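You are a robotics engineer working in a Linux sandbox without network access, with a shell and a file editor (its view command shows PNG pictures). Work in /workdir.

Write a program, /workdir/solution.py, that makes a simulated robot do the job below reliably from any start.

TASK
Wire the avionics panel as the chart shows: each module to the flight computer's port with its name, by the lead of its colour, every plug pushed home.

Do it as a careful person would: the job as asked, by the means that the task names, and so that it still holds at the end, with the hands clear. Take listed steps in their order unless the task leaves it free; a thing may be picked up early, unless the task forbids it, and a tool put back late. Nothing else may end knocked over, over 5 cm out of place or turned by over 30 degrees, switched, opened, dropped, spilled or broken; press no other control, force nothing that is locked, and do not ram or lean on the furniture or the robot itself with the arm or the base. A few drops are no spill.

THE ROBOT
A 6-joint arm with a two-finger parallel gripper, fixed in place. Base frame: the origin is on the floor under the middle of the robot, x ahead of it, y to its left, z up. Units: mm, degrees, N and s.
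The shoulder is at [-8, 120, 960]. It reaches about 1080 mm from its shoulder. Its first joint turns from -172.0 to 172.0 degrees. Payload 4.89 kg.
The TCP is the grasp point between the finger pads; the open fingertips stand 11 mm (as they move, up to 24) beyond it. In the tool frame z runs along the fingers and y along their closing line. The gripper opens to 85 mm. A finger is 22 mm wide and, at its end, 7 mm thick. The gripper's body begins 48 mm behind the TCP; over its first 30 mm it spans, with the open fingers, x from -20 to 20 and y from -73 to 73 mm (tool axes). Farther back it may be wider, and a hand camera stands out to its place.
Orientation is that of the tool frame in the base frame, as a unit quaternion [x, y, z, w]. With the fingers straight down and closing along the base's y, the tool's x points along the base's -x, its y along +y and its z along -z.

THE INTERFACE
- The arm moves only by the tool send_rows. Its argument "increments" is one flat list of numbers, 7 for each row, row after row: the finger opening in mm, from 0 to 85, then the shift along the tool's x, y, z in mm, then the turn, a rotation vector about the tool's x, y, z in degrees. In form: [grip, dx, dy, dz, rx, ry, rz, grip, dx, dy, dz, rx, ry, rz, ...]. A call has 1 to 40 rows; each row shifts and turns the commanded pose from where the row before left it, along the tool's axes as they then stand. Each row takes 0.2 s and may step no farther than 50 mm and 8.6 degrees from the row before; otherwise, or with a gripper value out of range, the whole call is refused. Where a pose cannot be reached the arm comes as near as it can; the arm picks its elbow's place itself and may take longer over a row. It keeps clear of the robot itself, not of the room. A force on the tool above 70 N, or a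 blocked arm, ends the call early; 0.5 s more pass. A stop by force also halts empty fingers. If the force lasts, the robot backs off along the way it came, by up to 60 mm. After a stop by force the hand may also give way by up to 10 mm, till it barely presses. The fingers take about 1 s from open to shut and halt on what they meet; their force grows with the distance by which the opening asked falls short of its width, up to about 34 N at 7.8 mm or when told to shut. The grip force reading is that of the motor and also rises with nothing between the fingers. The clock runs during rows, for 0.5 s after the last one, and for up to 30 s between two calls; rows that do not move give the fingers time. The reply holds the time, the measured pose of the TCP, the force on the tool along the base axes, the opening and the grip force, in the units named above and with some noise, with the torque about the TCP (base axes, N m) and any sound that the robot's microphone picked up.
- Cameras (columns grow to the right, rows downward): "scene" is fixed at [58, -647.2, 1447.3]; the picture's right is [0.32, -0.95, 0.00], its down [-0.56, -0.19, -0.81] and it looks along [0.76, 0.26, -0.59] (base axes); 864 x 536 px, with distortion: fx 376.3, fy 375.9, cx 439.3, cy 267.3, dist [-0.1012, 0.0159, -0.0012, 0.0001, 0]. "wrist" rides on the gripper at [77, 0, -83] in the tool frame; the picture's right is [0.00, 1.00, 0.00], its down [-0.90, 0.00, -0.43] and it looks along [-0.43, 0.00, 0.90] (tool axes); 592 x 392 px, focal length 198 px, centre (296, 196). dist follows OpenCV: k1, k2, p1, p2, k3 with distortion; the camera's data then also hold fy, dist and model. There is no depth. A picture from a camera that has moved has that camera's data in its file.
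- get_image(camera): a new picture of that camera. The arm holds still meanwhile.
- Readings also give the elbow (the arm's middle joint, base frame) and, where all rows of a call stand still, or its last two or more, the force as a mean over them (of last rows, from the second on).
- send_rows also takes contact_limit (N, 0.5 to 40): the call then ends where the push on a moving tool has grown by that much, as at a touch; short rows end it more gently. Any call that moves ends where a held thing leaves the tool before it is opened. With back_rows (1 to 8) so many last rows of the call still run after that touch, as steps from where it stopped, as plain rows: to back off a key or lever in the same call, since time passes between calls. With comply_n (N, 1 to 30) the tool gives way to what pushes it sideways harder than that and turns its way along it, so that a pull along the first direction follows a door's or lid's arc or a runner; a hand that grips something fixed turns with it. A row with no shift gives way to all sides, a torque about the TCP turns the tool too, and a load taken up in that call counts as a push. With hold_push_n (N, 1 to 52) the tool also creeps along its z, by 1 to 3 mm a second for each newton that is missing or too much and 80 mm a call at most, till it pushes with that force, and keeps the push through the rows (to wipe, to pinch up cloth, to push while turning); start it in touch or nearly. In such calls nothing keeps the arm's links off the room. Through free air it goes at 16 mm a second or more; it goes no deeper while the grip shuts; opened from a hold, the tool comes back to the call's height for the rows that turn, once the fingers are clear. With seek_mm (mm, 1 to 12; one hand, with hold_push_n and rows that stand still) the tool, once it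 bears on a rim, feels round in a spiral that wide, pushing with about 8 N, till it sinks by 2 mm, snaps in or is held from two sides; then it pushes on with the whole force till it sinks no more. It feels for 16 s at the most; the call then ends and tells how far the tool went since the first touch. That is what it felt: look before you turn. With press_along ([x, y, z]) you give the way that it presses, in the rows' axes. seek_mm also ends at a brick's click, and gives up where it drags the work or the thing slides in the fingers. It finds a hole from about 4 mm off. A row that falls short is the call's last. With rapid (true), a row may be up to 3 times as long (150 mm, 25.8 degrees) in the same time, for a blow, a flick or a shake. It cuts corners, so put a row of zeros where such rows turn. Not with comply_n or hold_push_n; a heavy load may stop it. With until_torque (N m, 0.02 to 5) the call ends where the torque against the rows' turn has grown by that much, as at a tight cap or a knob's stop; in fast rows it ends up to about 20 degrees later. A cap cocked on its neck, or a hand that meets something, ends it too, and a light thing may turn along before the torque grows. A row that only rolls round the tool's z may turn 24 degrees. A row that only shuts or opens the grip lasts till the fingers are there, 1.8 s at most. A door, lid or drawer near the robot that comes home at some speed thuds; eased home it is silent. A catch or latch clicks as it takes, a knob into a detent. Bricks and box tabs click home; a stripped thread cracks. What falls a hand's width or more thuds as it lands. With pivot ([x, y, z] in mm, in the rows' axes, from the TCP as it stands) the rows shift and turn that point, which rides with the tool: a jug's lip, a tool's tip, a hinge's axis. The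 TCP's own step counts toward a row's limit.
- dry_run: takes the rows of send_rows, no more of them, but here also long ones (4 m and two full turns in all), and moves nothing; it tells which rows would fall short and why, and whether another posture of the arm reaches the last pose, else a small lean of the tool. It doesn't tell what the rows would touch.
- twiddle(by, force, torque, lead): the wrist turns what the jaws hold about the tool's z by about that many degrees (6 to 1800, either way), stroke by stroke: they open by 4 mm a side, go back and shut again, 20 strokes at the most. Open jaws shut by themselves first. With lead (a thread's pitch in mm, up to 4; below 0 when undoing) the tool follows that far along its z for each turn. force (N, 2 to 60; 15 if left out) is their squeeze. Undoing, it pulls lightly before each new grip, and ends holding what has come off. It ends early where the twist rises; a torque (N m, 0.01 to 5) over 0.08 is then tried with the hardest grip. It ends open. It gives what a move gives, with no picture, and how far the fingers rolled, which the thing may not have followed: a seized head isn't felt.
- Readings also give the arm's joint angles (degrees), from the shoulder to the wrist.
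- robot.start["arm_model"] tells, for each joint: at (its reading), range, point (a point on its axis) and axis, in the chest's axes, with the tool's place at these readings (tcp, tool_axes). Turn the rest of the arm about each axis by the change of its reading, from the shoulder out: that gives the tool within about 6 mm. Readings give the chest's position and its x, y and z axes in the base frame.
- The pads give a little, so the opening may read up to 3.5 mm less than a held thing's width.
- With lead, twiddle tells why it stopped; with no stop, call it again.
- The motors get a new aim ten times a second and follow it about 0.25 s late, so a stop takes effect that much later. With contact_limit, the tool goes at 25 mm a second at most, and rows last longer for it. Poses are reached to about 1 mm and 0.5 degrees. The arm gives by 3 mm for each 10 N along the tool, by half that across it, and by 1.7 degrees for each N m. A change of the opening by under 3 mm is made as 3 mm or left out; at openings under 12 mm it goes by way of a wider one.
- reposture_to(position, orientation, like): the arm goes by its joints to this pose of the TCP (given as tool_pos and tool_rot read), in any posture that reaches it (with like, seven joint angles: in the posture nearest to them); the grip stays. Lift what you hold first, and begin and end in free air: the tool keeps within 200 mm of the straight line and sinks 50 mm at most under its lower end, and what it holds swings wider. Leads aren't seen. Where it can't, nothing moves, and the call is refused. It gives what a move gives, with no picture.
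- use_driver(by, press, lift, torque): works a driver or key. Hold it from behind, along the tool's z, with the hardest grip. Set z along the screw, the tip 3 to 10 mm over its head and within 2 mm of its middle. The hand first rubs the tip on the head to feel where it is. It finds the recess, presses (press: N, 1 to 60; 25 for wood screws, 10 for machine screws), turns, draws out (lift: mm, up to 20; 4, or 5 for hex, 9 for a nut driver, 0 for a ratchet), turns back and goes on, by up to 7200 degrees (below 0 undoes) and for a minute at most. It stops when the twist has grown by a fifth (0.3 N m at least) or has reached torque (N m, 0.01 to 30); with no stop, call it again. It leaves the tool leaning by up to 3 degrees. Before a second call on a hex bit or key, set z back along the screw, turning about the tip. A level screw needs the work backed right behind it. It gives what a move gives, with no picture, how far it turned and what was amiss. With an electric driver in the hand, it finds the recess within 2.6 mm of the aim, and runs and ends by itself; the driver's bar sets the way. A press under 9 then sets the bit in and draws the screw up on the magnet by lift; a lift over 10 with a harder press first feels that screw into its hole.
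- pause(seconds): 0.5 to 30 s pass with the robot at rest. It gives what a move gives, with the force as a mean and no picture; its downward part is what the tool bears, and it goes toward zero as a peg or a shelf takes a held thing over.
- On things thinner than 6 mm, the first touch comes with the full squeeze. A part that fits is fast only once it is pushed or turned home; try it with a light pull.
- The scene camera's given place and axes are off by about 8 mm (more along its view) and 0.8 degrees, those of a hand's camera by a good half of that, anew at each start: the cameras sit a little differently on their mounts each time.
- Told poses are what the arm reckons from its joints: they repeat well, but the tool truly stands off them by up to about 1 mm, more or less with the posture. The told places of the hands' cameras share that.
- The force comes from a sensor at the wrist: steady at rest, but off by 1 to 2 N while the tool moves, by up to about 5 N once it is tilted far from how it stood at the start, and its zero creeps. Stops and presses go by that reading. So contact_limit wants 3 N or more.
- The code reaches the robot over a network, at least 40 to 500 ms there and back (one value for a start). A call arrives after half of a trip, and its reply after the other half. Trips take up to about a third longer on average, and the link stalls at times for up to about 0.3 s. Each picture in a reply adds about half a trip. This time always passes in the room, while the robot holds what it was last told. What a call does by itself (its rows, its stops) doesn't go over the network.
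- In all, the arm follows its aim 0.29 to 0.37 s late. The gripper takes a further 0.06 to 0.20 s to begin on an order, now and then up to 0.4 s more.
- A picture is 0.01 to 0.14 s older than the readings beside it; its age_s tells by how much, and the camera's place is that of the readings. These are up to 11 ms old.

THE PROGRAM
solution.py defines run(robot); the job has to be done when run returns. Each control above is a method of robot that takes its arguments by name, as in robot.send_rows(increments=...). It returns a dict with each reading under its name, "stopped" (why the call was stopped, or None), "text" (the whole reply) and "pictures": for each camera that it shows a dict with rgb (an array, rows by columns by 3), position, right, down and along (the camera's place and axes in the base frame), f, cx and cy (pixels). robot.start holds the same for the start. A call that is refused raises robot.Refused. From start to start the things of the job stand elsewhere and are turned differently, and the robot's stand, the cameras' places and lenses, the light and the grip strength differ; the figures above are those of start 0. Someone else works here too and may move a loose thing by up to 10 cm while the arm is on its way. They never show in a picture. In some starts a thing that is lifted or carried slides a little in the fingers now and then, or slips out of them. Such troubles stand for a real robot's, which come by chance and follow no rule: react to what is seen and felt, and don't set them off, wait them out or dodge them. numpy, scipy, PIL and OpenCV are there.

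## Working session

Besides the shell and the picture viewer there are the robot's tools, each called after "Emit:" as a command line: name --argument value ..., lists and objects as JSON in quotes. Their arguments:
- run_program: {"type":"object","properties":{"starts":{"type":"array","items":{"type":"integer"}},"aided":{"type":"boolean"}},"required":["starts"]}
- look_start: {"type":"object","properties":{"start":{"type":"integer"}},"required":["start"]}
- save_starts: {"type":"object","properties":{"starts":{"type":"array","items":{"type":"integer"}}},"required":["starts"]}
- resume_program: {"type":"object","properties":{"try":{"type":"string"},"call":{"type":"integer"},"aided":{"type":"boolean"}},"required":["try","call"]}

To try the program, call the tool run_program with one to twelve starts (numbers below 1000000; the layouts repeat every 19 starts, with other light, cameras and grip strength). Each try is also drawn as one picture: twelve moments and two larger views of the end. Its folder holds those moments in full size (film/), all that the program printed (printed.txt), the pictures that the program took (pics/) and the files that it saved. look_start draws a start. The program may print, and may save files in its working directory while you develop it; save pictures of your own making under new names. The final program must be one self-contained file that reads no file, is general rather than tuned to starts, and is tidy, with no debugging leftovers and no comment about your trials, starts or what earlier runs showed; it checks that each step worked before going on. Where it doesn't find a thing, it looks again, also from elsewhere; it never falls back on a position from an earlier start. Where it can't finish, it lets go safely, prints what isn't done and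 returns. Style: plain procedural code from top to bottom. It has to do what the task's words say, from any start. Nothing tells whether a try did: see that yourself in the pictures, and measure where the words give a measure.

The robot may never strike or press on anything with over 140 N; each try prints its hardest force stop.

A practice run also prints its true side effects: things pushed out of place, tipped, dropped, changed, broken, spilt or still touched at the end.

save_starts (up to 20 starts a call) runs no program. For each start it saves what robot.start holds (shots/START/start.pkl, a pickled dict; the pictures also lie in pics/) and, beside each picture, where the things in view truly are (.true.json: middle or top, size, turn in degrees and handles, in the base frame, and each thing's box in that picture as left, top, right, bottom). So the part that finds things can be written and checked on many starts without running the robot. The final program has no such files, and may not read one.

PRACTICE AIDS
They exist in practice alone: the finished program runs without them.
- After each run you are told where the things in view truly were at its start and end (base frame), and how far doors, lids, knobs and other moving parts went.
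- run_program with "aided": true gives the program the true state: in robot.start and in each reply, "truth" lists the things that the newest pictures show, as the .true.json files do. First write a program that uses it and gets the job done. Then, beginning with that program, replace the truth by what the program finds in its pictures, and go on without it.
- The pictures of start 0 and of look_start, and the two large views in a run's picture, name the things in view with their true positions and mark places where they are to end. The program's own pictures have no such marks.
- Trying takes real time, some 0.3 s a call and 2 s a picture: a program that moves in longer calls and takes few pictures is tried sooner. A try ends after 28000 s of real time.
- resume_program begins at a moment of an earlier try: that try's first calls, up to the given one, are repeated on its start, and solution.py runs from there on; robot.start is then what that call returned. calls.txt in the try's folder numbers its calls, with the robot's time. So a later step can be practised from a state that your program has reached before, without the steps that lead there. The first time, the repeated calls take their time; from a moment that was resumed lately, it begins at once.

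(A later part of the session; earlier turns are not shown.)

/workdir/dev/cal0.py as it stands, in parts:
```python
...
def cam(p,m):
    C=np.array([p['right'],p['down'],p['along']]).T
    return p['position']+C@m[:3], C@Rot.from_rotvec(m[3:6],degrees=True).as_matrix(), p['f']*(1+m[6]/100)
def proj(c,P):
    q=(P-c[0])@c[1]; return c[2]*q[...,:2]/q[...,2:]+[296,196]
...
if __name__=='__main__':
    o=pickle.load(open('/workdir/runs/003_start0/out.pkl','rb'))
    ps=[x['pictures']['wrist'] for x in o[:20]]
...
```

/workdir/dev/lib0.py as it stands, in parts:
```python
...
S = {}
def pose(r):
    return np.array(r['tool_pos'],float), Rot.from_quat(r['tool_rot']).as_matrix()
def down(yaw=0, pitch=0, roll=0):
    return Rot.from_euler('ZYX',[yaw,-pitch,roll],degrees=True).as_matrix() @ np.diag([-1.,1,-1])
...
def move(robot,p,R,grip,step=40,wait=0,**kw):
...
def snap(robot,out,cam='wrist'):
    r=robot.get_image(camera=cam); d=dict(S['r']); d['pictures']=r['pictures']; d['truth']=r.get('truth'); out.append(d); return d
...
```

```bash
cd /workdir; R=runs/$(ls runs | tail -1); cat $R/printed.txt | cut -c1-330
```

```text
   truth [([625.0, 251.0, 745.0], -91.0, 90), ([625.0, 195.0, 745.0], -91.0, 90)]
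move [616.  195.2 764.6] [615.5, 194.7, 764.3] [-1.  -0.1  0. ] F [-0.4, -0.5, 0.3] w 16.7 []
   truth [([625.0, 251.0, 745.0], -91.0, 90), ([625.0, 195.0, 745.0], -91.0, 90)]
blue face at 751.4 Z 793.3
   truth [([631.0, 255.0, 745.0], -35.0, 90), ([761.0, 74.0, 764.0], -90.0, 90)]
--- wanted 1 0 got [-2.   0.7  0.1]
move [757.4  74.8 793.3] [754.9, 74.0, 793.3] [-0.1  0.3 -0.5] F [-9.3, -2.0, 2.8] w 16.7 []
move [763.4  74.8 793.3] [760.4, 73.9, 793.4] [-0.1  0.3 -0.5] F [-8.0, -1.5, 1.8] w 16.7 ['heard: snap']
move [769.4  74.8 793.3] [760.8, 73.9, 793.7] [-0.1  1.1 -0.5] F [-26.7, -2.7, 5.2] w 16.7 []
--- wanted 2 0 got [-1.5  1.9 -0.7]
move [757.4  75.8 793.3] [751.9, 75.6, 792.7] [0.6 0.9 0.1] F [-19.8, -1.6, 5.0] w 16.7 []
move [751.4  75.8 793.3] [751.3, 75.7, 793.2] [ 0.5 -0.   0.1] F [-0.5, -0.6, -0.5] w 16.7 []
seek [761.8, 73.3, 795.2] [0.4 3.8 0.4] F [-2.4, 0.1, -0.5] w 16.7 ['the tool went since the first touch: [10.1, -2.3, 1.6]', 'heard: snap', 'stopped in row 5: ']
--- wanted -3 0 got [-2.5 -3.2  0.3]
move [757.4  70.8 793.3] [751.8, 70.6, 793.6] [-0.2  1.  -0. ] F [-16.5, 0.1, 4.6] w 16.7 []
move [751.4  70.8 793.3] [751.5, 70.6, 793.3] [-0.1  0.2 -0. ] F [-0.9, 0.0, -0.8] w 16.7 []
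seek [762.0, 73.5, 795.2] [0.  4.4 0.1] F [-1.5, 0.5, -0.2] w 16.7 ['the tool went since the first touch: [10.3, 2.8, 1.7]', 'heard: snap', 'stopped in row 5: ']
--- wanted 0 -1.5 got [-2.1  0.1 -1.3]
move [757.4  73.8 791.8] [752.5, 73.6, 792.6] [0.  0.7 0. ] F [-16.2, 0.0, 4.8] w 16.7 []
move [763.4  73.8 791.8] [760.6, 73.5, 792.9] [0.  0.2 0. ] F [-9.1, -0.6, 5.5] w 16.7 ['heard: snap']
move [769.4  73.8 791.8] [761.0, 73.5, 793.2] [0.  1.1 0. ] F [-27.8, -0.8, 9.5] w 16.7 []
--- wanted 0 1.5 got [-1.9 -0.4  0.9]
move [757.4  73.8 794.8] [755.0, 73.6, 793.3] [0.  0.5 0. ] F [-7.2, -0.5, -0.6] w 16.7 []
move [763.4  73.8 794.8] [760.6, 73.7, 793.2] [0.  0.5 0. ] F [-8.8, -0.5, -1.0] w 16.7 ['heard: snap']
move [769.4  73.8 794.8] [761.1, 73.7, 793.6] [0.  1.4 0. ] F [-27.2, 0.1, 2.7] w 16.7 []
--- wanted 0 -3 got [-2.2  0.5 -2.5]
move [757.4  73.8 790.3] [752.2, 73.9, 791.2] [0.  0.6 0. ] F [-17.5, 0.0, 6.4] w 16.7 []
move [751.4  73.8 790.3] [752.0, 73.9, 790.9] [ 0.  -0.1  0. ] F [-1.1, -0.3, 1.5] w 16.7 []
seek [762.3, 73.2, 794.5] [0.3 4.7 0.7] F [-2.0, -0.8, 0.2] w 16.7 ['the tool went since the first touch: [10.2, -0.7, 3.4]', 'heard: snap', 'stopped in row 5: ']
--- wanted 2 2.5 got [-2.3  1.8  2.5]
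move [757.4  75.8 795.8] [751.9, 75.4, 795.9] [-0.2  0.7  0.1] F [-15.9, -0.5, 3.9] w 16.7 []
move [751.4  75.8 795.8] [751.6, 75.5, 795.6] [-0.3 -0.1  0.1] F [-0.3, 0.0, -0.9] w 16.7 []
seek [758.3, 74.4, 795.2] [-1.   5.  -1.3] F [-2.1, -0.5, 0.6] w 16.7 ['the tool went since the first touch: [6.6, -0.9, -0.7]', 'stopped in row 5: ']
--- wanted 0 0 got [-1.5 -0.5  0. ]
move [757.4  73.8 793.3] [755.1, 74.0, 793.4] [-0.1  0.3 -0.2] F [-6.9, -0.7, 1.7] w 16.7 []
move [763.4  73.8 793.3] [760.7, 73.6, 793.3] [-0.1  0.3 -0.2] F [-8.0, -0.6, 1.4] w 16.7 ['heard: snap']
move [769.4  73.8 793.3] [761.2, 73.6, 793.6] [-0.   1.3 -0.2] F [-26.6, -0.8, 5.1] w 16.7 []
   truth [([631.0, 255.0, 745.0], -26.0, 90), ([770.0, 74.0, 774.0], -90.0, 89)]
move [761.2  73.6 793.6] [760.7, 73.6, 793.2] [-0.1  0.1 -0.2] F [-1.4, -0.3, -1.2] w 16.7 []
move [761.2  73.6 793.6] [761.0, 73.6, 793.4] [-0.1  0.1 -0.2] F [-0.3, -0.2, -0.1] w 23.9 []
   truth [([631.0, 255.0, 745.0], -26.0, 90), ([770.0, 74.0, 774.0], -90.0, 90)]
move [756.2  73.6 843.6] [756.4, 73.1, 844.1] [-0.1  0.1 -0.2] F [-0.1, 0.0, -0.5] w 23.9 []
   truth [([631.0, 255.0, 745.0], -26.0, 90), ([770.0, 74.0, 774.0], -90.0, 90)]
   truth [([636.0, -75.0, 746.0], -101.0, 90), ([625.0, -130.0, 746.0], -101.0, 90)]
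move [626.2 -73.1 764.6] [626.6, -73.0, 767.2] [-11.1  -0.1   0.4] F [0.7, 1.1, 4.7] w 16.0 []
   truth [([636.0, -74.0, 747.0], -101.0, 90), ([625.0, -130.0, 746.0], -101.0, 90)]
green face at 749.1 Z 794.7
   truth [([759.0, -34.0, 764.0], -90.0, 90), ([628.0, -135.0, 746.0], -120.0, 90)]
--- wanted 1 0 got [-2.2  0.9 -0.4]
move [755.1 -33.2 794.7] [753.4, -34.1, 794.7] [0.1 0.2 0. ] F [-7.5, -2.8, -0.6] w 16.0 []
move [761.1 -33.2 794.7] [757.4, -34.4, 794.6] [0.1 0.5 0. ] F [-13.5, -3.3, 1.8] w 16.0 []
move [767.1 -33.2 794.7] [762.3, -34.2, 794.7] [0.1 0.6 0.1] F [-17.1, -1.1, 2.9] w 16.0 ['heard: snap']
--- wanted 2 0 got [-1.7  2.   0.1]
move [755.1 -32.2 794.7] [749.4, -31.5, 795.3] [ 0.1  1.  -0.1] F [-20.9, -0.1, 2.7] w 16.0 []
move [749.1 -32.2 794.7] [749.0, -31.5, 794.9] [-0.1  0.1 -0.1] F [-0.6, -0.2, -0.5] w 16.0 []
seek [759.2, -34.3, 796.0] [-0.2  3.1  0.5] F [-3.4, 0.0, -0.4] w 16.0 ['the tool went since the first touch: [10.1, -2.8, 1.2]', 'stopped in row 5: ']
--- wanted -3 0 got [-2.  -3.1  0.3]
move [755.1 -37.2 794.7] [749.1, -37.3, 795.3] [0.  0.8 0.3] F [-21.5, -0.6, 5.5] w 16.0 []
move [749.1 -37.2 794.7] [748.8, -37.3, 794.9] [ 0.2 -0.1  0.3] F [-1.0, -0.2, -0.9] w 16.0 []
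seek [759.3, -35.1, 796.1] [0.9 3.3 0.3] F [-2.7, 0.6, -0.2] w 16.0 ['the tool went since the first touch: [10.1, 2.2, 1.1]', 'stopped in row 5: ']
--- wanted 0 -1.5 got [-1.9  0.  -1.8]
move [755.1 -34.2 793.2] [754.8, -34.4, 794.4] [ 0.  -0.1 -0.2] F [-2.6, -0.4, 2.3] w 16.0 []
move [761.1 -34.2 793.2] [757.4, -34.2, 794.7] [-0.   0.3 -0.3] F [-12.5, -0.2, 5.6] w 16.0 []
move [767.1 -34.2 793.2] [762.0, -34.2, 794.8] [-0.1  0.5 -0.3] F [-18.0, -1.7, 8.3] w 16.0 ['heard: snap']
--- wanted 0 1.5 got [-2.9 -0.1  2.2]
move [755.1 -34.2 796.2] [752.9, -34.7, 795.4] [0.  0.6 0.2] F [-4.8, -0.1, -1.9] w 16.0 []
move [761.1 -34.2 796.2] [757.2, -34.5, 795.4] [-0.1  0.8  0.2] F [-11.1, -0.8, -0.8] w 16.0 []
move [767.1 -34.2 796.2] [762.2, -34.4, 795.2] [0.  0.9 0.2] F [-12.4, -1.3, -2.0] w 16.0 ['heard: snap']
--- wanted 0 -3 got [-1.8  0.4 -3.1]
move [755.1 -34.2 791.7] [750.3, -34.3, 792.8] [0.  0.9 0.2] F [-18.1, 0.4, 5.5] w 16.0 []
move [761.1 -34.2 791.7] [750.8, -34.1, 793.5] [-0.1  1.7 -0. ] F [-34.4, -0.7, 11.3] w 16.0 []
move [767.1 -34.2 791.7] [763.5, -34.4, 793.2] [-0.1  0.6 -0. ] F [-12.6, -1.1, 5.9] w 16.0 ['heard: snap']
--- wanted 2 2.5 got [-1.7  2.1  2.8]
move [755.1 -32.2 797.2] [750.8, -32.2, 797.8] [0.  0.8 0. ] F [-12.9, -1.0, 1.8] w 16.0 []
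move [761.1 -32.2 797.2] [751.2, -32.3, 798.2] [0.1 1.7 0. ] F [-32.9, -1.1, 5.7] w 16.0 []
move [767.1 -32.2 797.2] [754.7, -32.3, 795.6] [0.3 2.2 0.1] F [-38.5, -1.0, 2.7] w 16.0 []
--- wanted 0 0 got [-2.1  0.   0.4]
move [755.1 -34.2 794.7] [754.2, -34.0, 795.4] [0.  0.1 0. ] F [-2.6, -0.8, -0.8] w 16.0 []
move [761.1 -34.2 794.7] [754.6, -33.8, 794.4] [-0.1  0.9 -0. ] F [-19.8, -0.5, 3.1] w 16.0 []
move [767.1 -34.2 794.7] [756.6, -34.0, 792.4] [0.1 1.7 0.1] F [-32.5, 0.5, 0.9] w 16.0 []
   truth [([759.0, -34.0, 774.0], -90.0, 100), ([634.0, -149.0, 746.0], -143.0, 90)]
move [756.6 -34.  792.4] [756.0, -34.1, 793.7] [0.1 0.  0. ] F [-0.2, -0.2, -0.9] w 16.0 []
move [756.6 -34.  792.4] [756.3, -34.1, 792.7] [0.1 0.  0. ] F [0.4, -0.6, -0.7] w 23.9 []
   truth [([757.0, -25.0, 746.0], -105.0, 90), ([634.0, -149.0, 746.0], -143.0, 90)]
move [751.6 -34.  842.4] [751.4, -34.1, 842.6] [0.1 0.  0. ] F [0.1, -0.9, -0.5] w 23.9 []
   truth [([757.0, -25.0, 746.0], -105.0, 90), ([634.0, -149.0, 746.0], -143.0, 90)]
   truth [([703.0, 41.0, 746.0], -73.0, 90), ([725.0, -42.0, 746.0], -70.0, 90)]
move [694.4  38.4 764.6] [693.7, 38.5, 765.6] [16.9 -0.1  0.1] F [0.2, 0.2, 0.1] w 13.1 []
   truth [([703.0, 42.0, 746.0], -73.0, 90), ([725.0, -42.0, 746.0], -70.0, 90)]
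red face at 750.4 Z 793.5999999999999
   truth [([760.0, 38.0, 764.0], -90.0, 90), ([726.0, -43.0, 746.0], -66.0, 90)]
--- wanted 1 0 got [-2.   0.7 -0.1]
move [756.4  38.8 793.6] [753.4, 37.8, 793.7] [-0.1  0.6 -0.2] F [-8.5, -2.8, 1.5] w 12.7 []
move [762.4  38.8 793.6] [760.2, 37.7, 793.7] [-0.1  0.6 -0.2] F [-8.7, -2.8, 1.1] w 12.7 ['heard: snap']
move [768.4  38.8 793.6] [760.5, 37.6, 794.0] [-0.1  1.3 -0.2] F [-26.7, -2.1, 5.1] w 12.7 []
--- wanted 2 0 got [-2.4  2.   0.7]
move [756.4  39.8 793.6] [753.5, 38.0, 793.6] [-0.2  0.5 -0.5] F [-8.4, -4.8, -0.5] w 12.7 []
move [762.4  39.8 793.6] [759.3, 37.8, 793.7] [-0.2  0.2 -0.5] F [-7.9, -5.3, 2.0] w 12.7 ['heard: snap']
move [768.4  39.8 793.6] [760.5, 38.0, 793.7] [-0.1  0.9 -0.5] F [-25.3, -4.7, 5.9] w 12.7 []
--- wanted -3 0 got [-1.8 -2.8 -0.4]
move [756.4  34.8 793.6] [753.4, 36.8, 793.5] [0.3 0.5 0.6] F [-9.6, 4.5, 2.0] w 12.7 []
move [762.4  34.8 793.6] [759.9, 37.0, 793.5] [0.3 0.5 0.6] F [-8.0, 5.4, 1.9] w 12.7 ['heard: snap']
move [768.4  34.8 793.6] [760.4, 37.1, 793.8] [0.3 1.1 0.6] F [-25.9, 5.6, 5.8] w 12.7 []
--- wanted 0 -1.5 got [-2.1  0.1 -2. ]
move [756.4  37.8 792.1] [754.5, 37.6, 793.0] [ 0.1  0.1 -0.2] F [-7.9, -0.4, 3.2] w 12.7 []
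move [762.4  37.8 792.1] [760.1, 37.6, 793.3] [ 0.1  0.2 -0.2] F [-9.1, -0.6, 3.5] w 12.7 ['heard: snap']
move [768.4  37.8 792.1] [760.5, 37.7, 793.6] [-0.   0.9 -0.3] F [-27.5, -2.3, 7.4] w 12.7 []
--- wanted 0 1.5 got [-1.7  0.   1.4]
move [756.4  37.8 795.1] [754.7, 37.7, 794.0] [-0.3  0.8 -0.1] F [-5.7, 0.6, -0.5] w 12.7 []
move [762.4  37.8 795.1] [760.2, 37.8, 793.9] [-0.3  0.8 -0.1] F [-7.9, -0.5, -0.7] w 12.7 ['heard: snap']
move [768.4  37.8 795.1] [760.7, 37.7, 794.2] [-0.3  1.5 -0.1] F [-27.0, -0.1, 3.2] w 12.7 []
--- wanted 0 -3 got [-2.7  0.3 -3.3]
move [756.4  37.8 790.6] [751.1, 37.9, 790.9] [0.2 0.7 0. ] F [-17.8, -0.2, 4.0] w 12.7 []
move [750.4  37.8 790.6] [750.0, 37.6, 790.4] [ 0.1 -0.2 -0. ] F [0.1, -0.3, 0.0] w 12.7 []
seek [761.5, 37.8, 794.5] [-0.1  3.7 -0.3] F [-1.7, -0.6, -0.6] w 12.7 ['the tool went since the first touch: [10.4, 0.1, 3.9]', 'heard: snap', 'stopped in row 5: ']
--- wanted 2 2.5 got [-2.5  1.5  2.2]
move [756.4  39.8 796.1] [753.6, 37.9, 793.5] [-0.1  0.5 -0.3] F [-7.2, -4.2, -3.2] w 12.7 []
move [762.4  39.8 796.1] [759.1, 37.9, 793.4] [-0.1  0.5 -0.5] F [-8.1, -5.2, -2.6] w 12.7 ['heard: snap']
move [768.4  39.8 796.1] [760.8, 37.7, 793.8] [-0.   1.1 -0.5] F [-23.6, -4.9, 0.8] w 12.7 []
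--- wanted 0 0 got [-2.4  0.6 -0.5]
move [756.4  37.8 793.6] [754.5, 37.3, 793.3] [-0.3  0.2  0.3] F [-6.7, -0.8, 0.7] w 12.7 []
move [762.4  37.8 793.6] [760.1, 37.7, 793.3] [-0.3  0.3  0.3] F [-7.6, -1.1, 1.2] w 12.7 ['heard: snap']
move [768.4  37.8 793.6] [760.4, 37.9, 793.6] [-0.2  1.1 -0.1] F [-23.9, -1.0, 4.8] w 12.7 []
   truth [([770.0, 38.0, 774.0], -90.0, 90), ([727.0, -43.0, 746.0], -67.0, 90)]
move [760.4  37.9 793.6] [760.1, 37.9, 793.3] [-0.2  0.2 -0. ] F [-1.2, 0.0, -1.1] w 12.7 []
move [760.4  37.9 793.6] [760.0, 37.9, 793.3] [-0.2  0.2 -0. ] F [-0.5, -0.4, -0.3] w 23.9 []
   truth [([770.0, 38.0, 774.0], -90.0, 90), ([727.0, -43.0, 746.0], -67.0, 90)]
move [755.4  37.9 843.6] [754.9, 38.0, 843.6] [-0.2  0.2 -0. ] F [0.5, -0.2, -0.5] w 23.9 []
   truth [([770.0, 38.0, 774.0], -90.0, 90), ([727.0, -43.0, 746.0], -67.0, 90)]
move [680.  50. 900.] [679.8, 50.1, 900.1] [-0.2 -0.1  0. ] F [0.6, 0.1, -0.9] w 85.1 []
```

```bash
cd /workdir
cat > solution.py <<'E'
import sys; sys.path.insert(0,'/workdir/dev')
from lib0 import *
def run(robot):
    S['p'],S['R']=pose(robot.start); S['quiet']=True
    out=[]
    move(robot,[660,-60,800],down(0,20),85); snap(robot,out)
    move(robot,[660,-80,790],down(70,35),85); snap(robot,out)
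    move(robot,[570,-40,790],down(70,35),85); snap(robot,out)
    move(robot,[700,40,850],down(0,0),20); snap(robot,out,'scene')
    move(robot,[500,-250,1100],down(0,0),20); snap(robot,out,'scene')
    move(robot,[500,-250,1100],down(70,0),20); snap(robot,out,'scene')
    move(robot,[500,-250,1100],down(-20,0),20); snap(robot,out,'scene')
    pickle.dump(out,open('out.pkl','wb'))
E
```

```text
(no output)
```

Emit:
run_program --starts '[1]' --aided true

```text
start 1: the program ran to its end; ended at 19 s after 14 calls; force stops 0; side effects: none; picture: runs/006_start1/film.png
truly, at the start (base frame, mm): blue lead middle [576.0, 302.0, 743.0]; blue plug middle [701.0, 277.0, 745.0], turned -114.0 degrees; blue plug middle [679.0, 226.0, 745.0], turned -114.0 degrees; yellow lead middle [622.0, 168.0, 742.0]; yellow plug middle [743.0, 219.0, 745.0], turned -91.0 degrees; yellow plug middle [742.0, 163.0, 745.0], turned -91.0 degrees; green lead middle [546.0, -34.0, 743.0]; green plug middle [676.0, -28.0, 746.0], turned -100.0 degrees; green plug middle [666.0, -84.0, 746.0], turned -100.0 degrees; white lead middle [587.0, -254.0, 743.0]; white plug middle [713.0, -230.0, 745.0], turned -92.0 degrees; white plug middle [711.0, -286.0, 745.0], turned -92.0 degrees; red lead middle [628.0, -37.0, 747.0]; red plug middle [753.0, 10.0, 746.0], turned -90.0 degrees; red plug middle [754.0, -76.0, 746.0], turned -90.0 degrees
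truly, at the end (base frame, mm): blue lead middle [576.0, 302.0, 743.0]; blue plug middle [701.0, 277.0, 745.0], turned -114.0 degrees; blue plug middle [679.0, 226.0, 745.0], turned -114.0 degrees; yellow lead middle [622.0, 168.0, 742.0]; yellow plug middle [743.0, 219.0, 745.0], turned -91.0 degrees; yellow plug middle [742.0, 163.0, 745.0], turned -91.0 degrees; green lead middle [546.0, -34.0, 743.0]; green plug middle [676.0, -28.0, 746.0], turned -100.0 degrees; green plug middle [666.0, -84.0, 746.0], turned -100.0 degrees; white lead middle [587.0, -254.0, 743.0]; white plug middle [713.0, -230.0, 745.0], turned -92.0 degrees; white plug middle [711.0, -286.0, 745.0], turned -92.0 degrees; red lead middle [628.0, -37.0, 747.0]; red plug middle [753.0, 10.0, 746.0], turned -90.0 degrees; red plug middle [754.0, -76.0, 746.0], turned -90.0 degrees
```

```bash
cd /workdir; R=runs/$(ls runs | tail -1); python3 -c "
import pickle,cv2,numpy as np
o=pickle.load(open('$R/out.pkl','rb'))
o5=pickle.load(open('runs/005_start0/out.pkl','rb'))
ims=[cv2.resize(x['pictures']['wrist']['rgb'][...,::-1],None,fx=1.5,fy=1.5,interpolation=cv2.INTER_CUBIC) for x in o[:3]+o5[-1:]]
cv2.imwrite('/tmp/m1.png',np.vstack([np.hstack(ims[i:i+2]) for i in (0,2)]))
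ims=[x['pictures']['scene']['rgb'][...,::-1] for x in o[3:]]
cv2.imwrite('/tmp/m2.png',np.vstack([np.hstack(ims[i:i+2]) for i in (0,2)]))
"
```

```text
(no output)
```

View /tmp/m1.png

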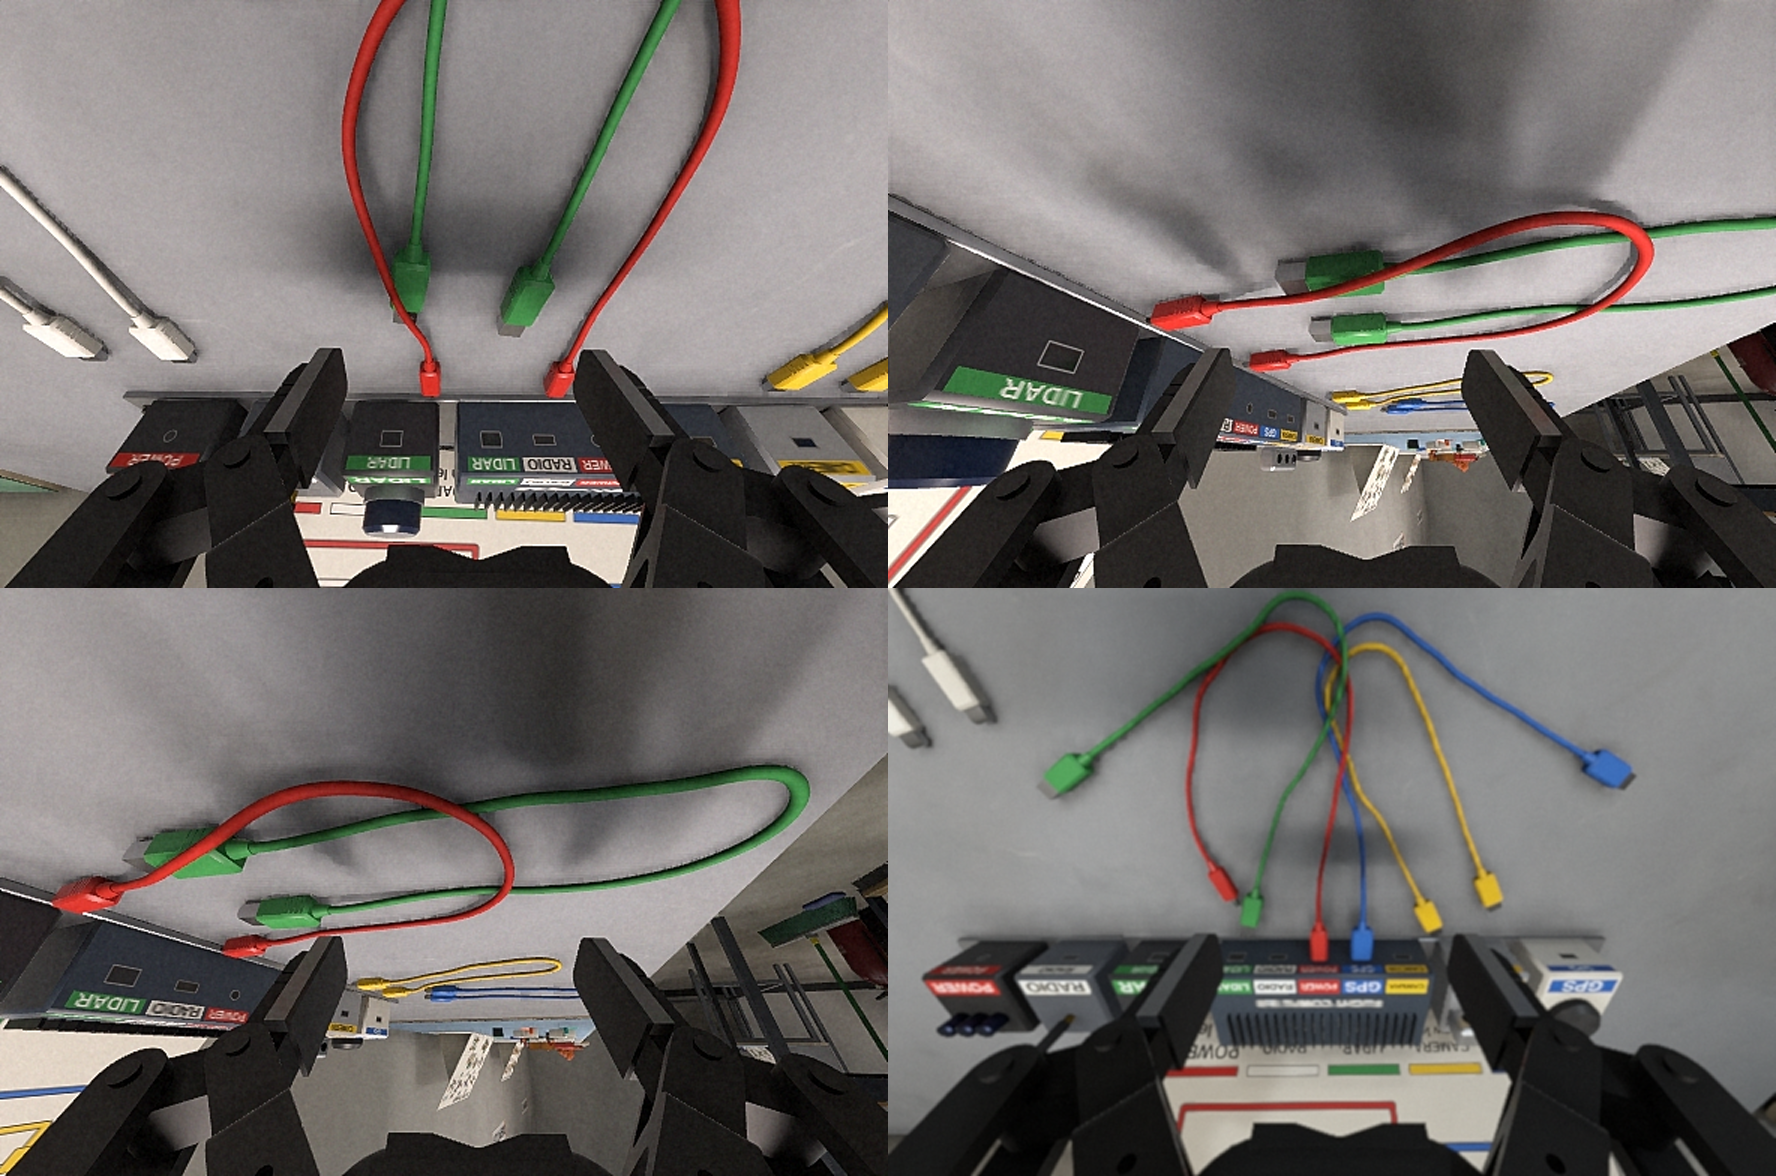

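View /tmp/m2.png

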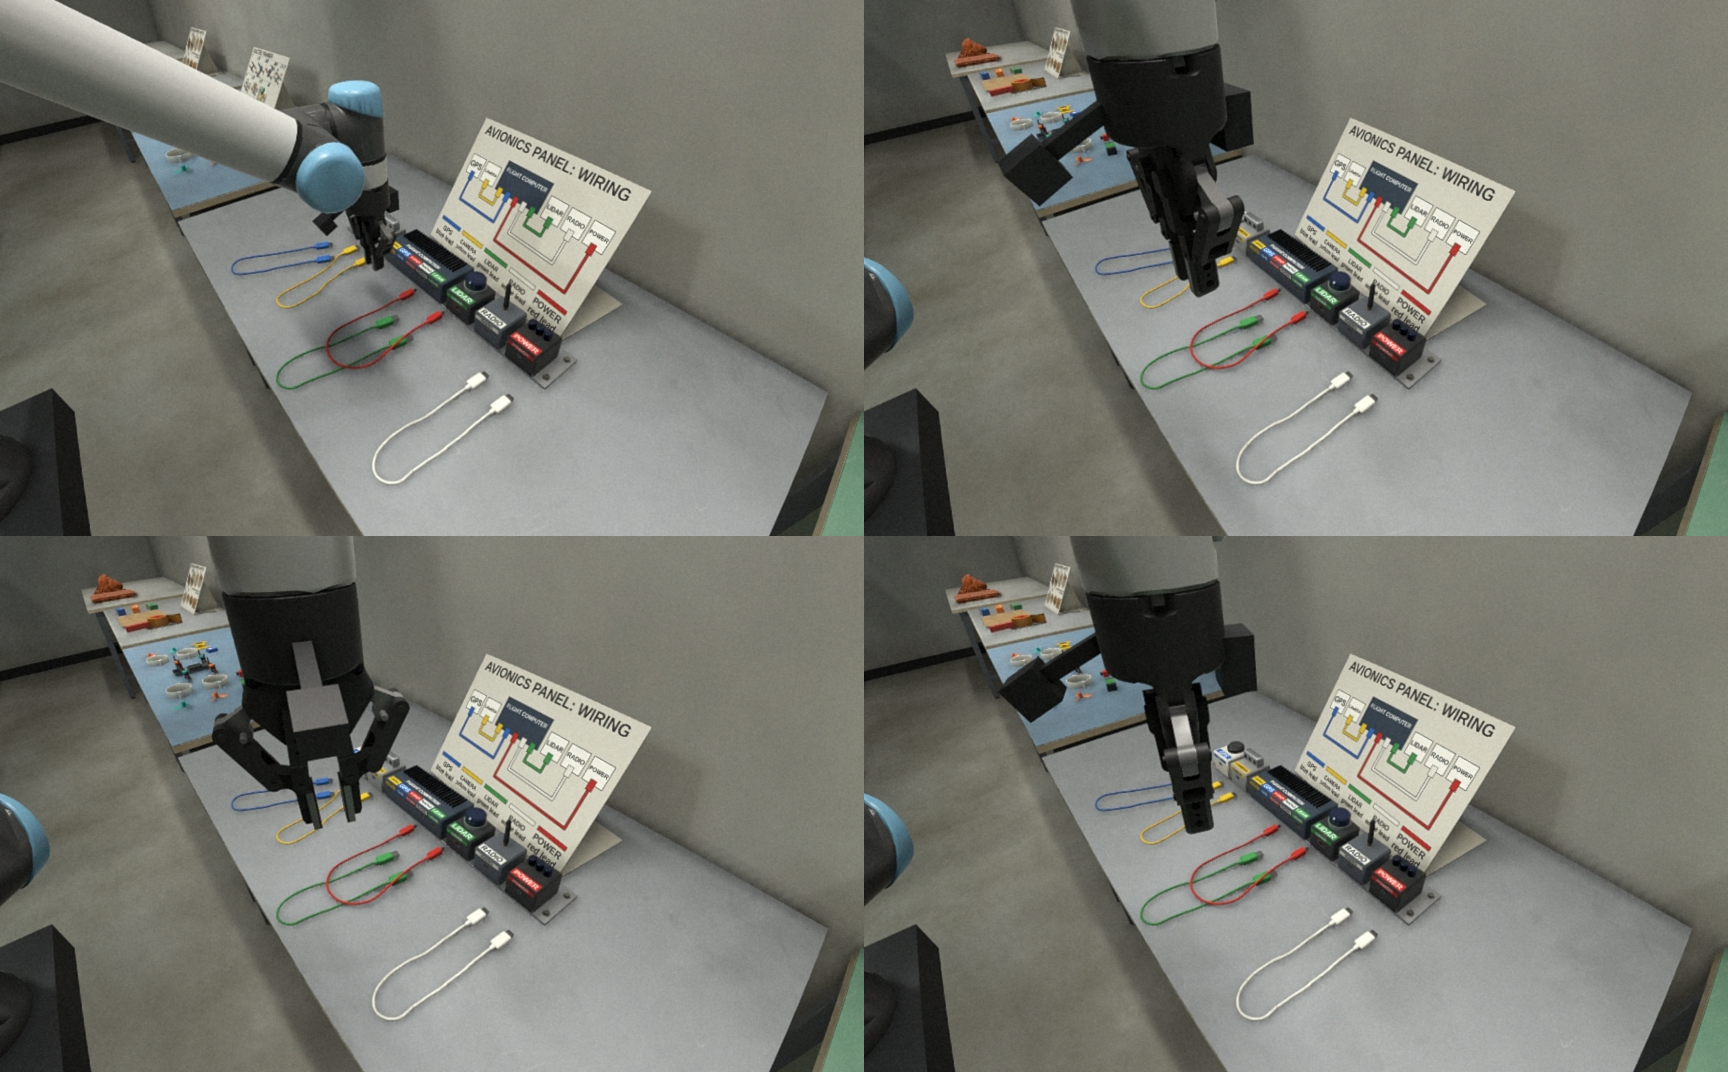

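Emit:
save_starts --starts '[119,120,121,122,123,124,125,126,127,128,129,130,131,132,133,134,135,136,137,138]'

```text
shots/119: start.pkl, pics/000_scene.true.json, pics/000_wrist.true.json
shots/120: start.pkl, pics/000_scene.true.json, pics/000_wrist.true.json
shots/121: start.pkl, pics/000_scene.true.json, pics/000_wrist.true.json
shots/122: start.pkl, pics/000_scene.true.json, pics/000_wrist.true.json
shots/123: start.pkl, pics/000_scene.true.json, pics/000_wrist.true.json
shots/124: start.pkl, pics/000_scene.true.json, pics/000_wrist.true.json
shots/125: start.pkl, pics/000_scene.true.json, pics/000_wrist.true.json
shots/126: start.pkl, pics/000_scene.true.json, pics/000_wrist.true.json
shots/127: start.pkl, pics/000_scene.true.json, pics/000_wrist.true.json
shots/128: start.pkl, pics/000_scene.true.json, pics/000_wrist.true.json
shots/129: start.pkl, pics/000_scene.true.json, pics/000_wrist.true.json
shots/130: start.pkl, pics/000_scene.true.json, pics/000_wrist.true.json
shots/131: start.pkl, pics/000_scene.true.json, pics/000_wrist.true.json
shots/132: start.pkl, pics/000_scene.true.json, pics/000_wrist.true.json
shots/133: start.pkl, pics/000_scene.true.json, pics/000_wrist.true.json
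shots/134: start.pkl, pics/000_scene.true.json, pics/000_wrist.true.json
shots/135: start.pkl, pics/000_scene.true.json, pics/000_wrist.true.json
shots/136: start.pkl, pics/000_scene.true.json, pics/000_wrist.true.json
shots/137: start.pkl, pics/000_scene.true.json, pics/000_wrist.true.json
shots/138: start.pkl, pics/000_scene.true.json, pics/000_wrist.true.json
```

```bash
cd /workdir; python3 -c "
import pickle,cv2,numpy as np
ims=[]
for i in list(range(19))+list(range(119,136)):
    s=pickle.load(open(f'shots/{i}/start.pkl','rb')); p=s['pictures']['wrist']
    im=p['rgb'][100:330,146:446,::-1].copy(); cv2.putText(im,str(i),(5,20),0,.6,(0,255,255),2); ims.append(im)
    if p['f']!=198.5 or 'dist' in p or p['rgb'].shape!=(392,592,3): print(i,p['f'],p['rgb'].shape)
cv2.imwrite('/tmp/m1.png',np.vstack([np.hstack(ims[i:i+6]) for i in range(0,36,6)]))
import json
for i in (5,119,6,120):
    t=json.load(open(f'shots/{i}/pics/000_scene.true.json')); print(i,[(x['centre'],x['yaw']) for x in t['things'] if 'plug' in x['name']][::2])
"
```

```text
5 [([606.0, 390.0, 745.0], -107.0), ([735.0, 288.0, 745.0], -107.0), ([743.0, 10.0, 746.0], -109.0), ([646.0, 13.0, 745.0], -105.0), ([680.0, 185.0, 746.0], -75.0)]
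119 [([606.0, 390.0, 745.0], -107.0), ([735.0, 288.0, 745.0], -107.0), ([743.0, 10.0, 746.0], -109.0), ([646.0, 13.0, 745.0], -105.0), ([680.0, 185.0, 746.0], -75.0)]
6 [([665.0, 347.0, 745.0], -88.0), ([761.0, 269.0, 745.0], -101.0), ([785.0, -44.0, 746.0], -92.0), ([644.0, -97.0, 745.0], -64.0), ([748.0, 115.0, 746.0], -106.0)]
120 [([665.0, 347.0, 745.0], -88.0), ([761.0, 269.0, 745.0], -101.0), ([785.0, -44.0, 746.0], -92.0), ([644.0, -97.0, 745.0], -64.0), ([748.0, 115.0, 746.0], -106.0)]
```

View /tmp/m1.png

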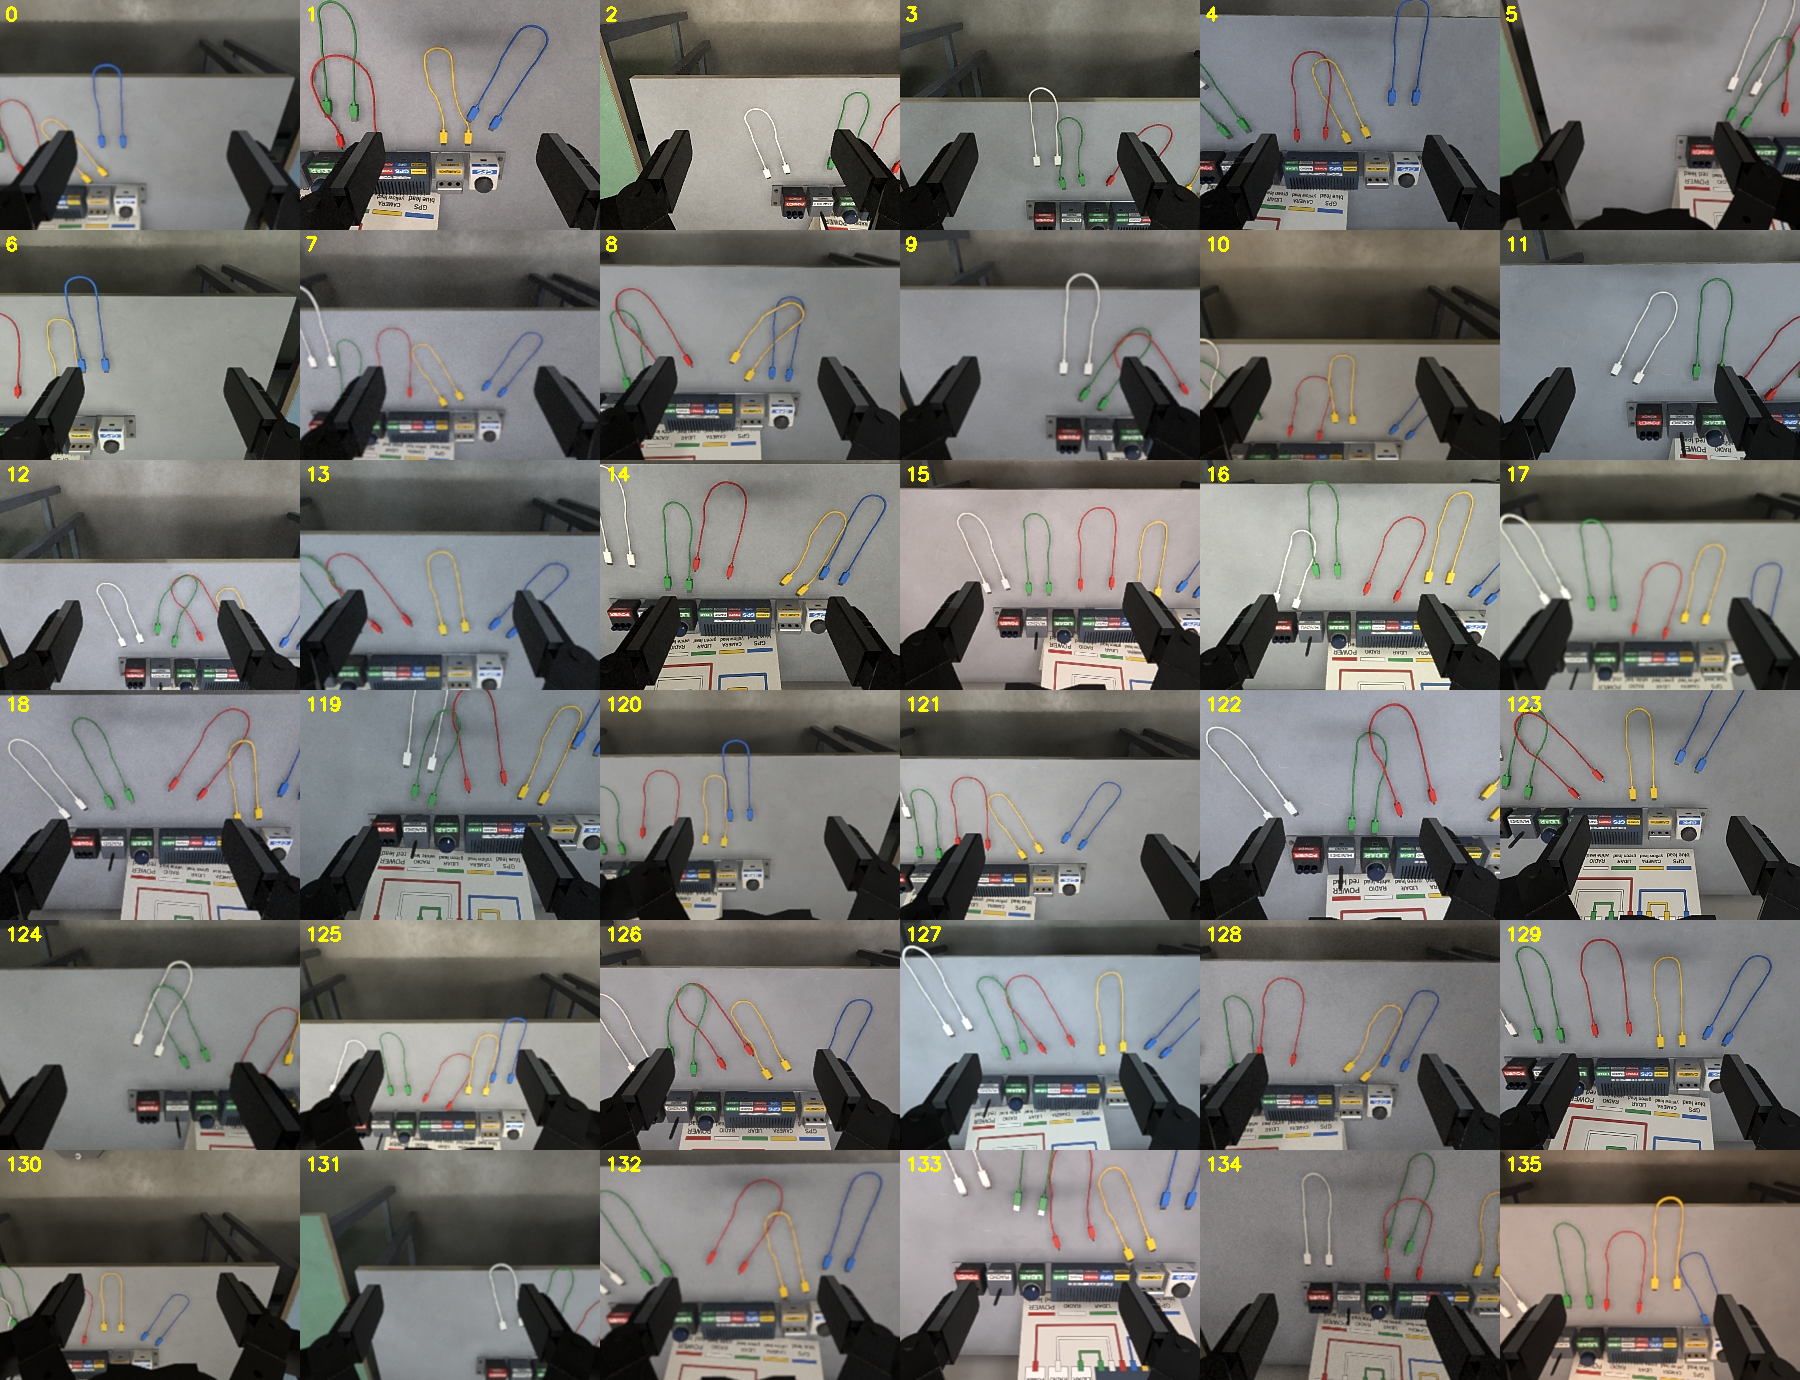

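```bash
cd /workdir/dev; cat > r4.py <<'E'
from cal0 import *
x=np.load('x0.npy')
o=pickle.load(open('/workdir/runs/003_start0/out.pkl','rb'))
ps=[a['pictures']['wrist'] for a in o]
out=[]
for i,z in [(16,794.5),(19,794.5),(18,794.5),(16,742.5)]:
    p=ps[i];c=cam(p,x[:7])
    U,V=np.meshgrid(np.arange(80,-20,-.4),np.arange(290,-370,-.4),indexing='ij')
    P=np.stack([x[7]+U,x[8]+V,0*U+z],-1)
    uv=proj(c,P).astype(np.float32)
    im=cv2.remap(p['rgb'],uv[...,0],uv[...,1],cv2.INTER_CUBIC)[...,::-1].copy()
    for u in range(-10,80,10):
        cv2.line(im,(0,int((80-u)*2.5)),(15,int((80-u)*2.5)),(0,255,255),1); cv2.putText(im,str(u),(16,int((80-u)*2.5)+4),0,.4,(0,255,255))
    cv2.line(im,(0,200),(1650,200),(0,255,255),1)
    out.append(im)
for i in (5,6):
    p=ps[i];c=cam(p,x[:7])
    U,V=np.meshgrid(np.arange(100,-40,-.4),np.arange(290,-370,-.4),indexing='ij')
    P=np.stack([x[7]+45+0*U,x[8]+V,x[9]+U],-1)
    uv=proj(c,P).astype(np.float32)
    im=cv2.remap(p['rgb'],uv[...,0],uv[...,1],cv2.INTER_CUBIC)[...,::-1].copy()
    for u in range(-30,100,10):
        cv2.line(im,(1200,int((100-u)*2.5)),(1215,int((100-u)*2.5)),(0,255,255),1); cv2.putText(im,str(u),(1216,int((100-u)*2.5)+4),0,.4,(0,255,255))
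    if i==5: out.append(im)
cv2.imwrite('/tmp/m1.png',np.vstack(out))
E
python3 r4.py
```

```text
(no output)
```

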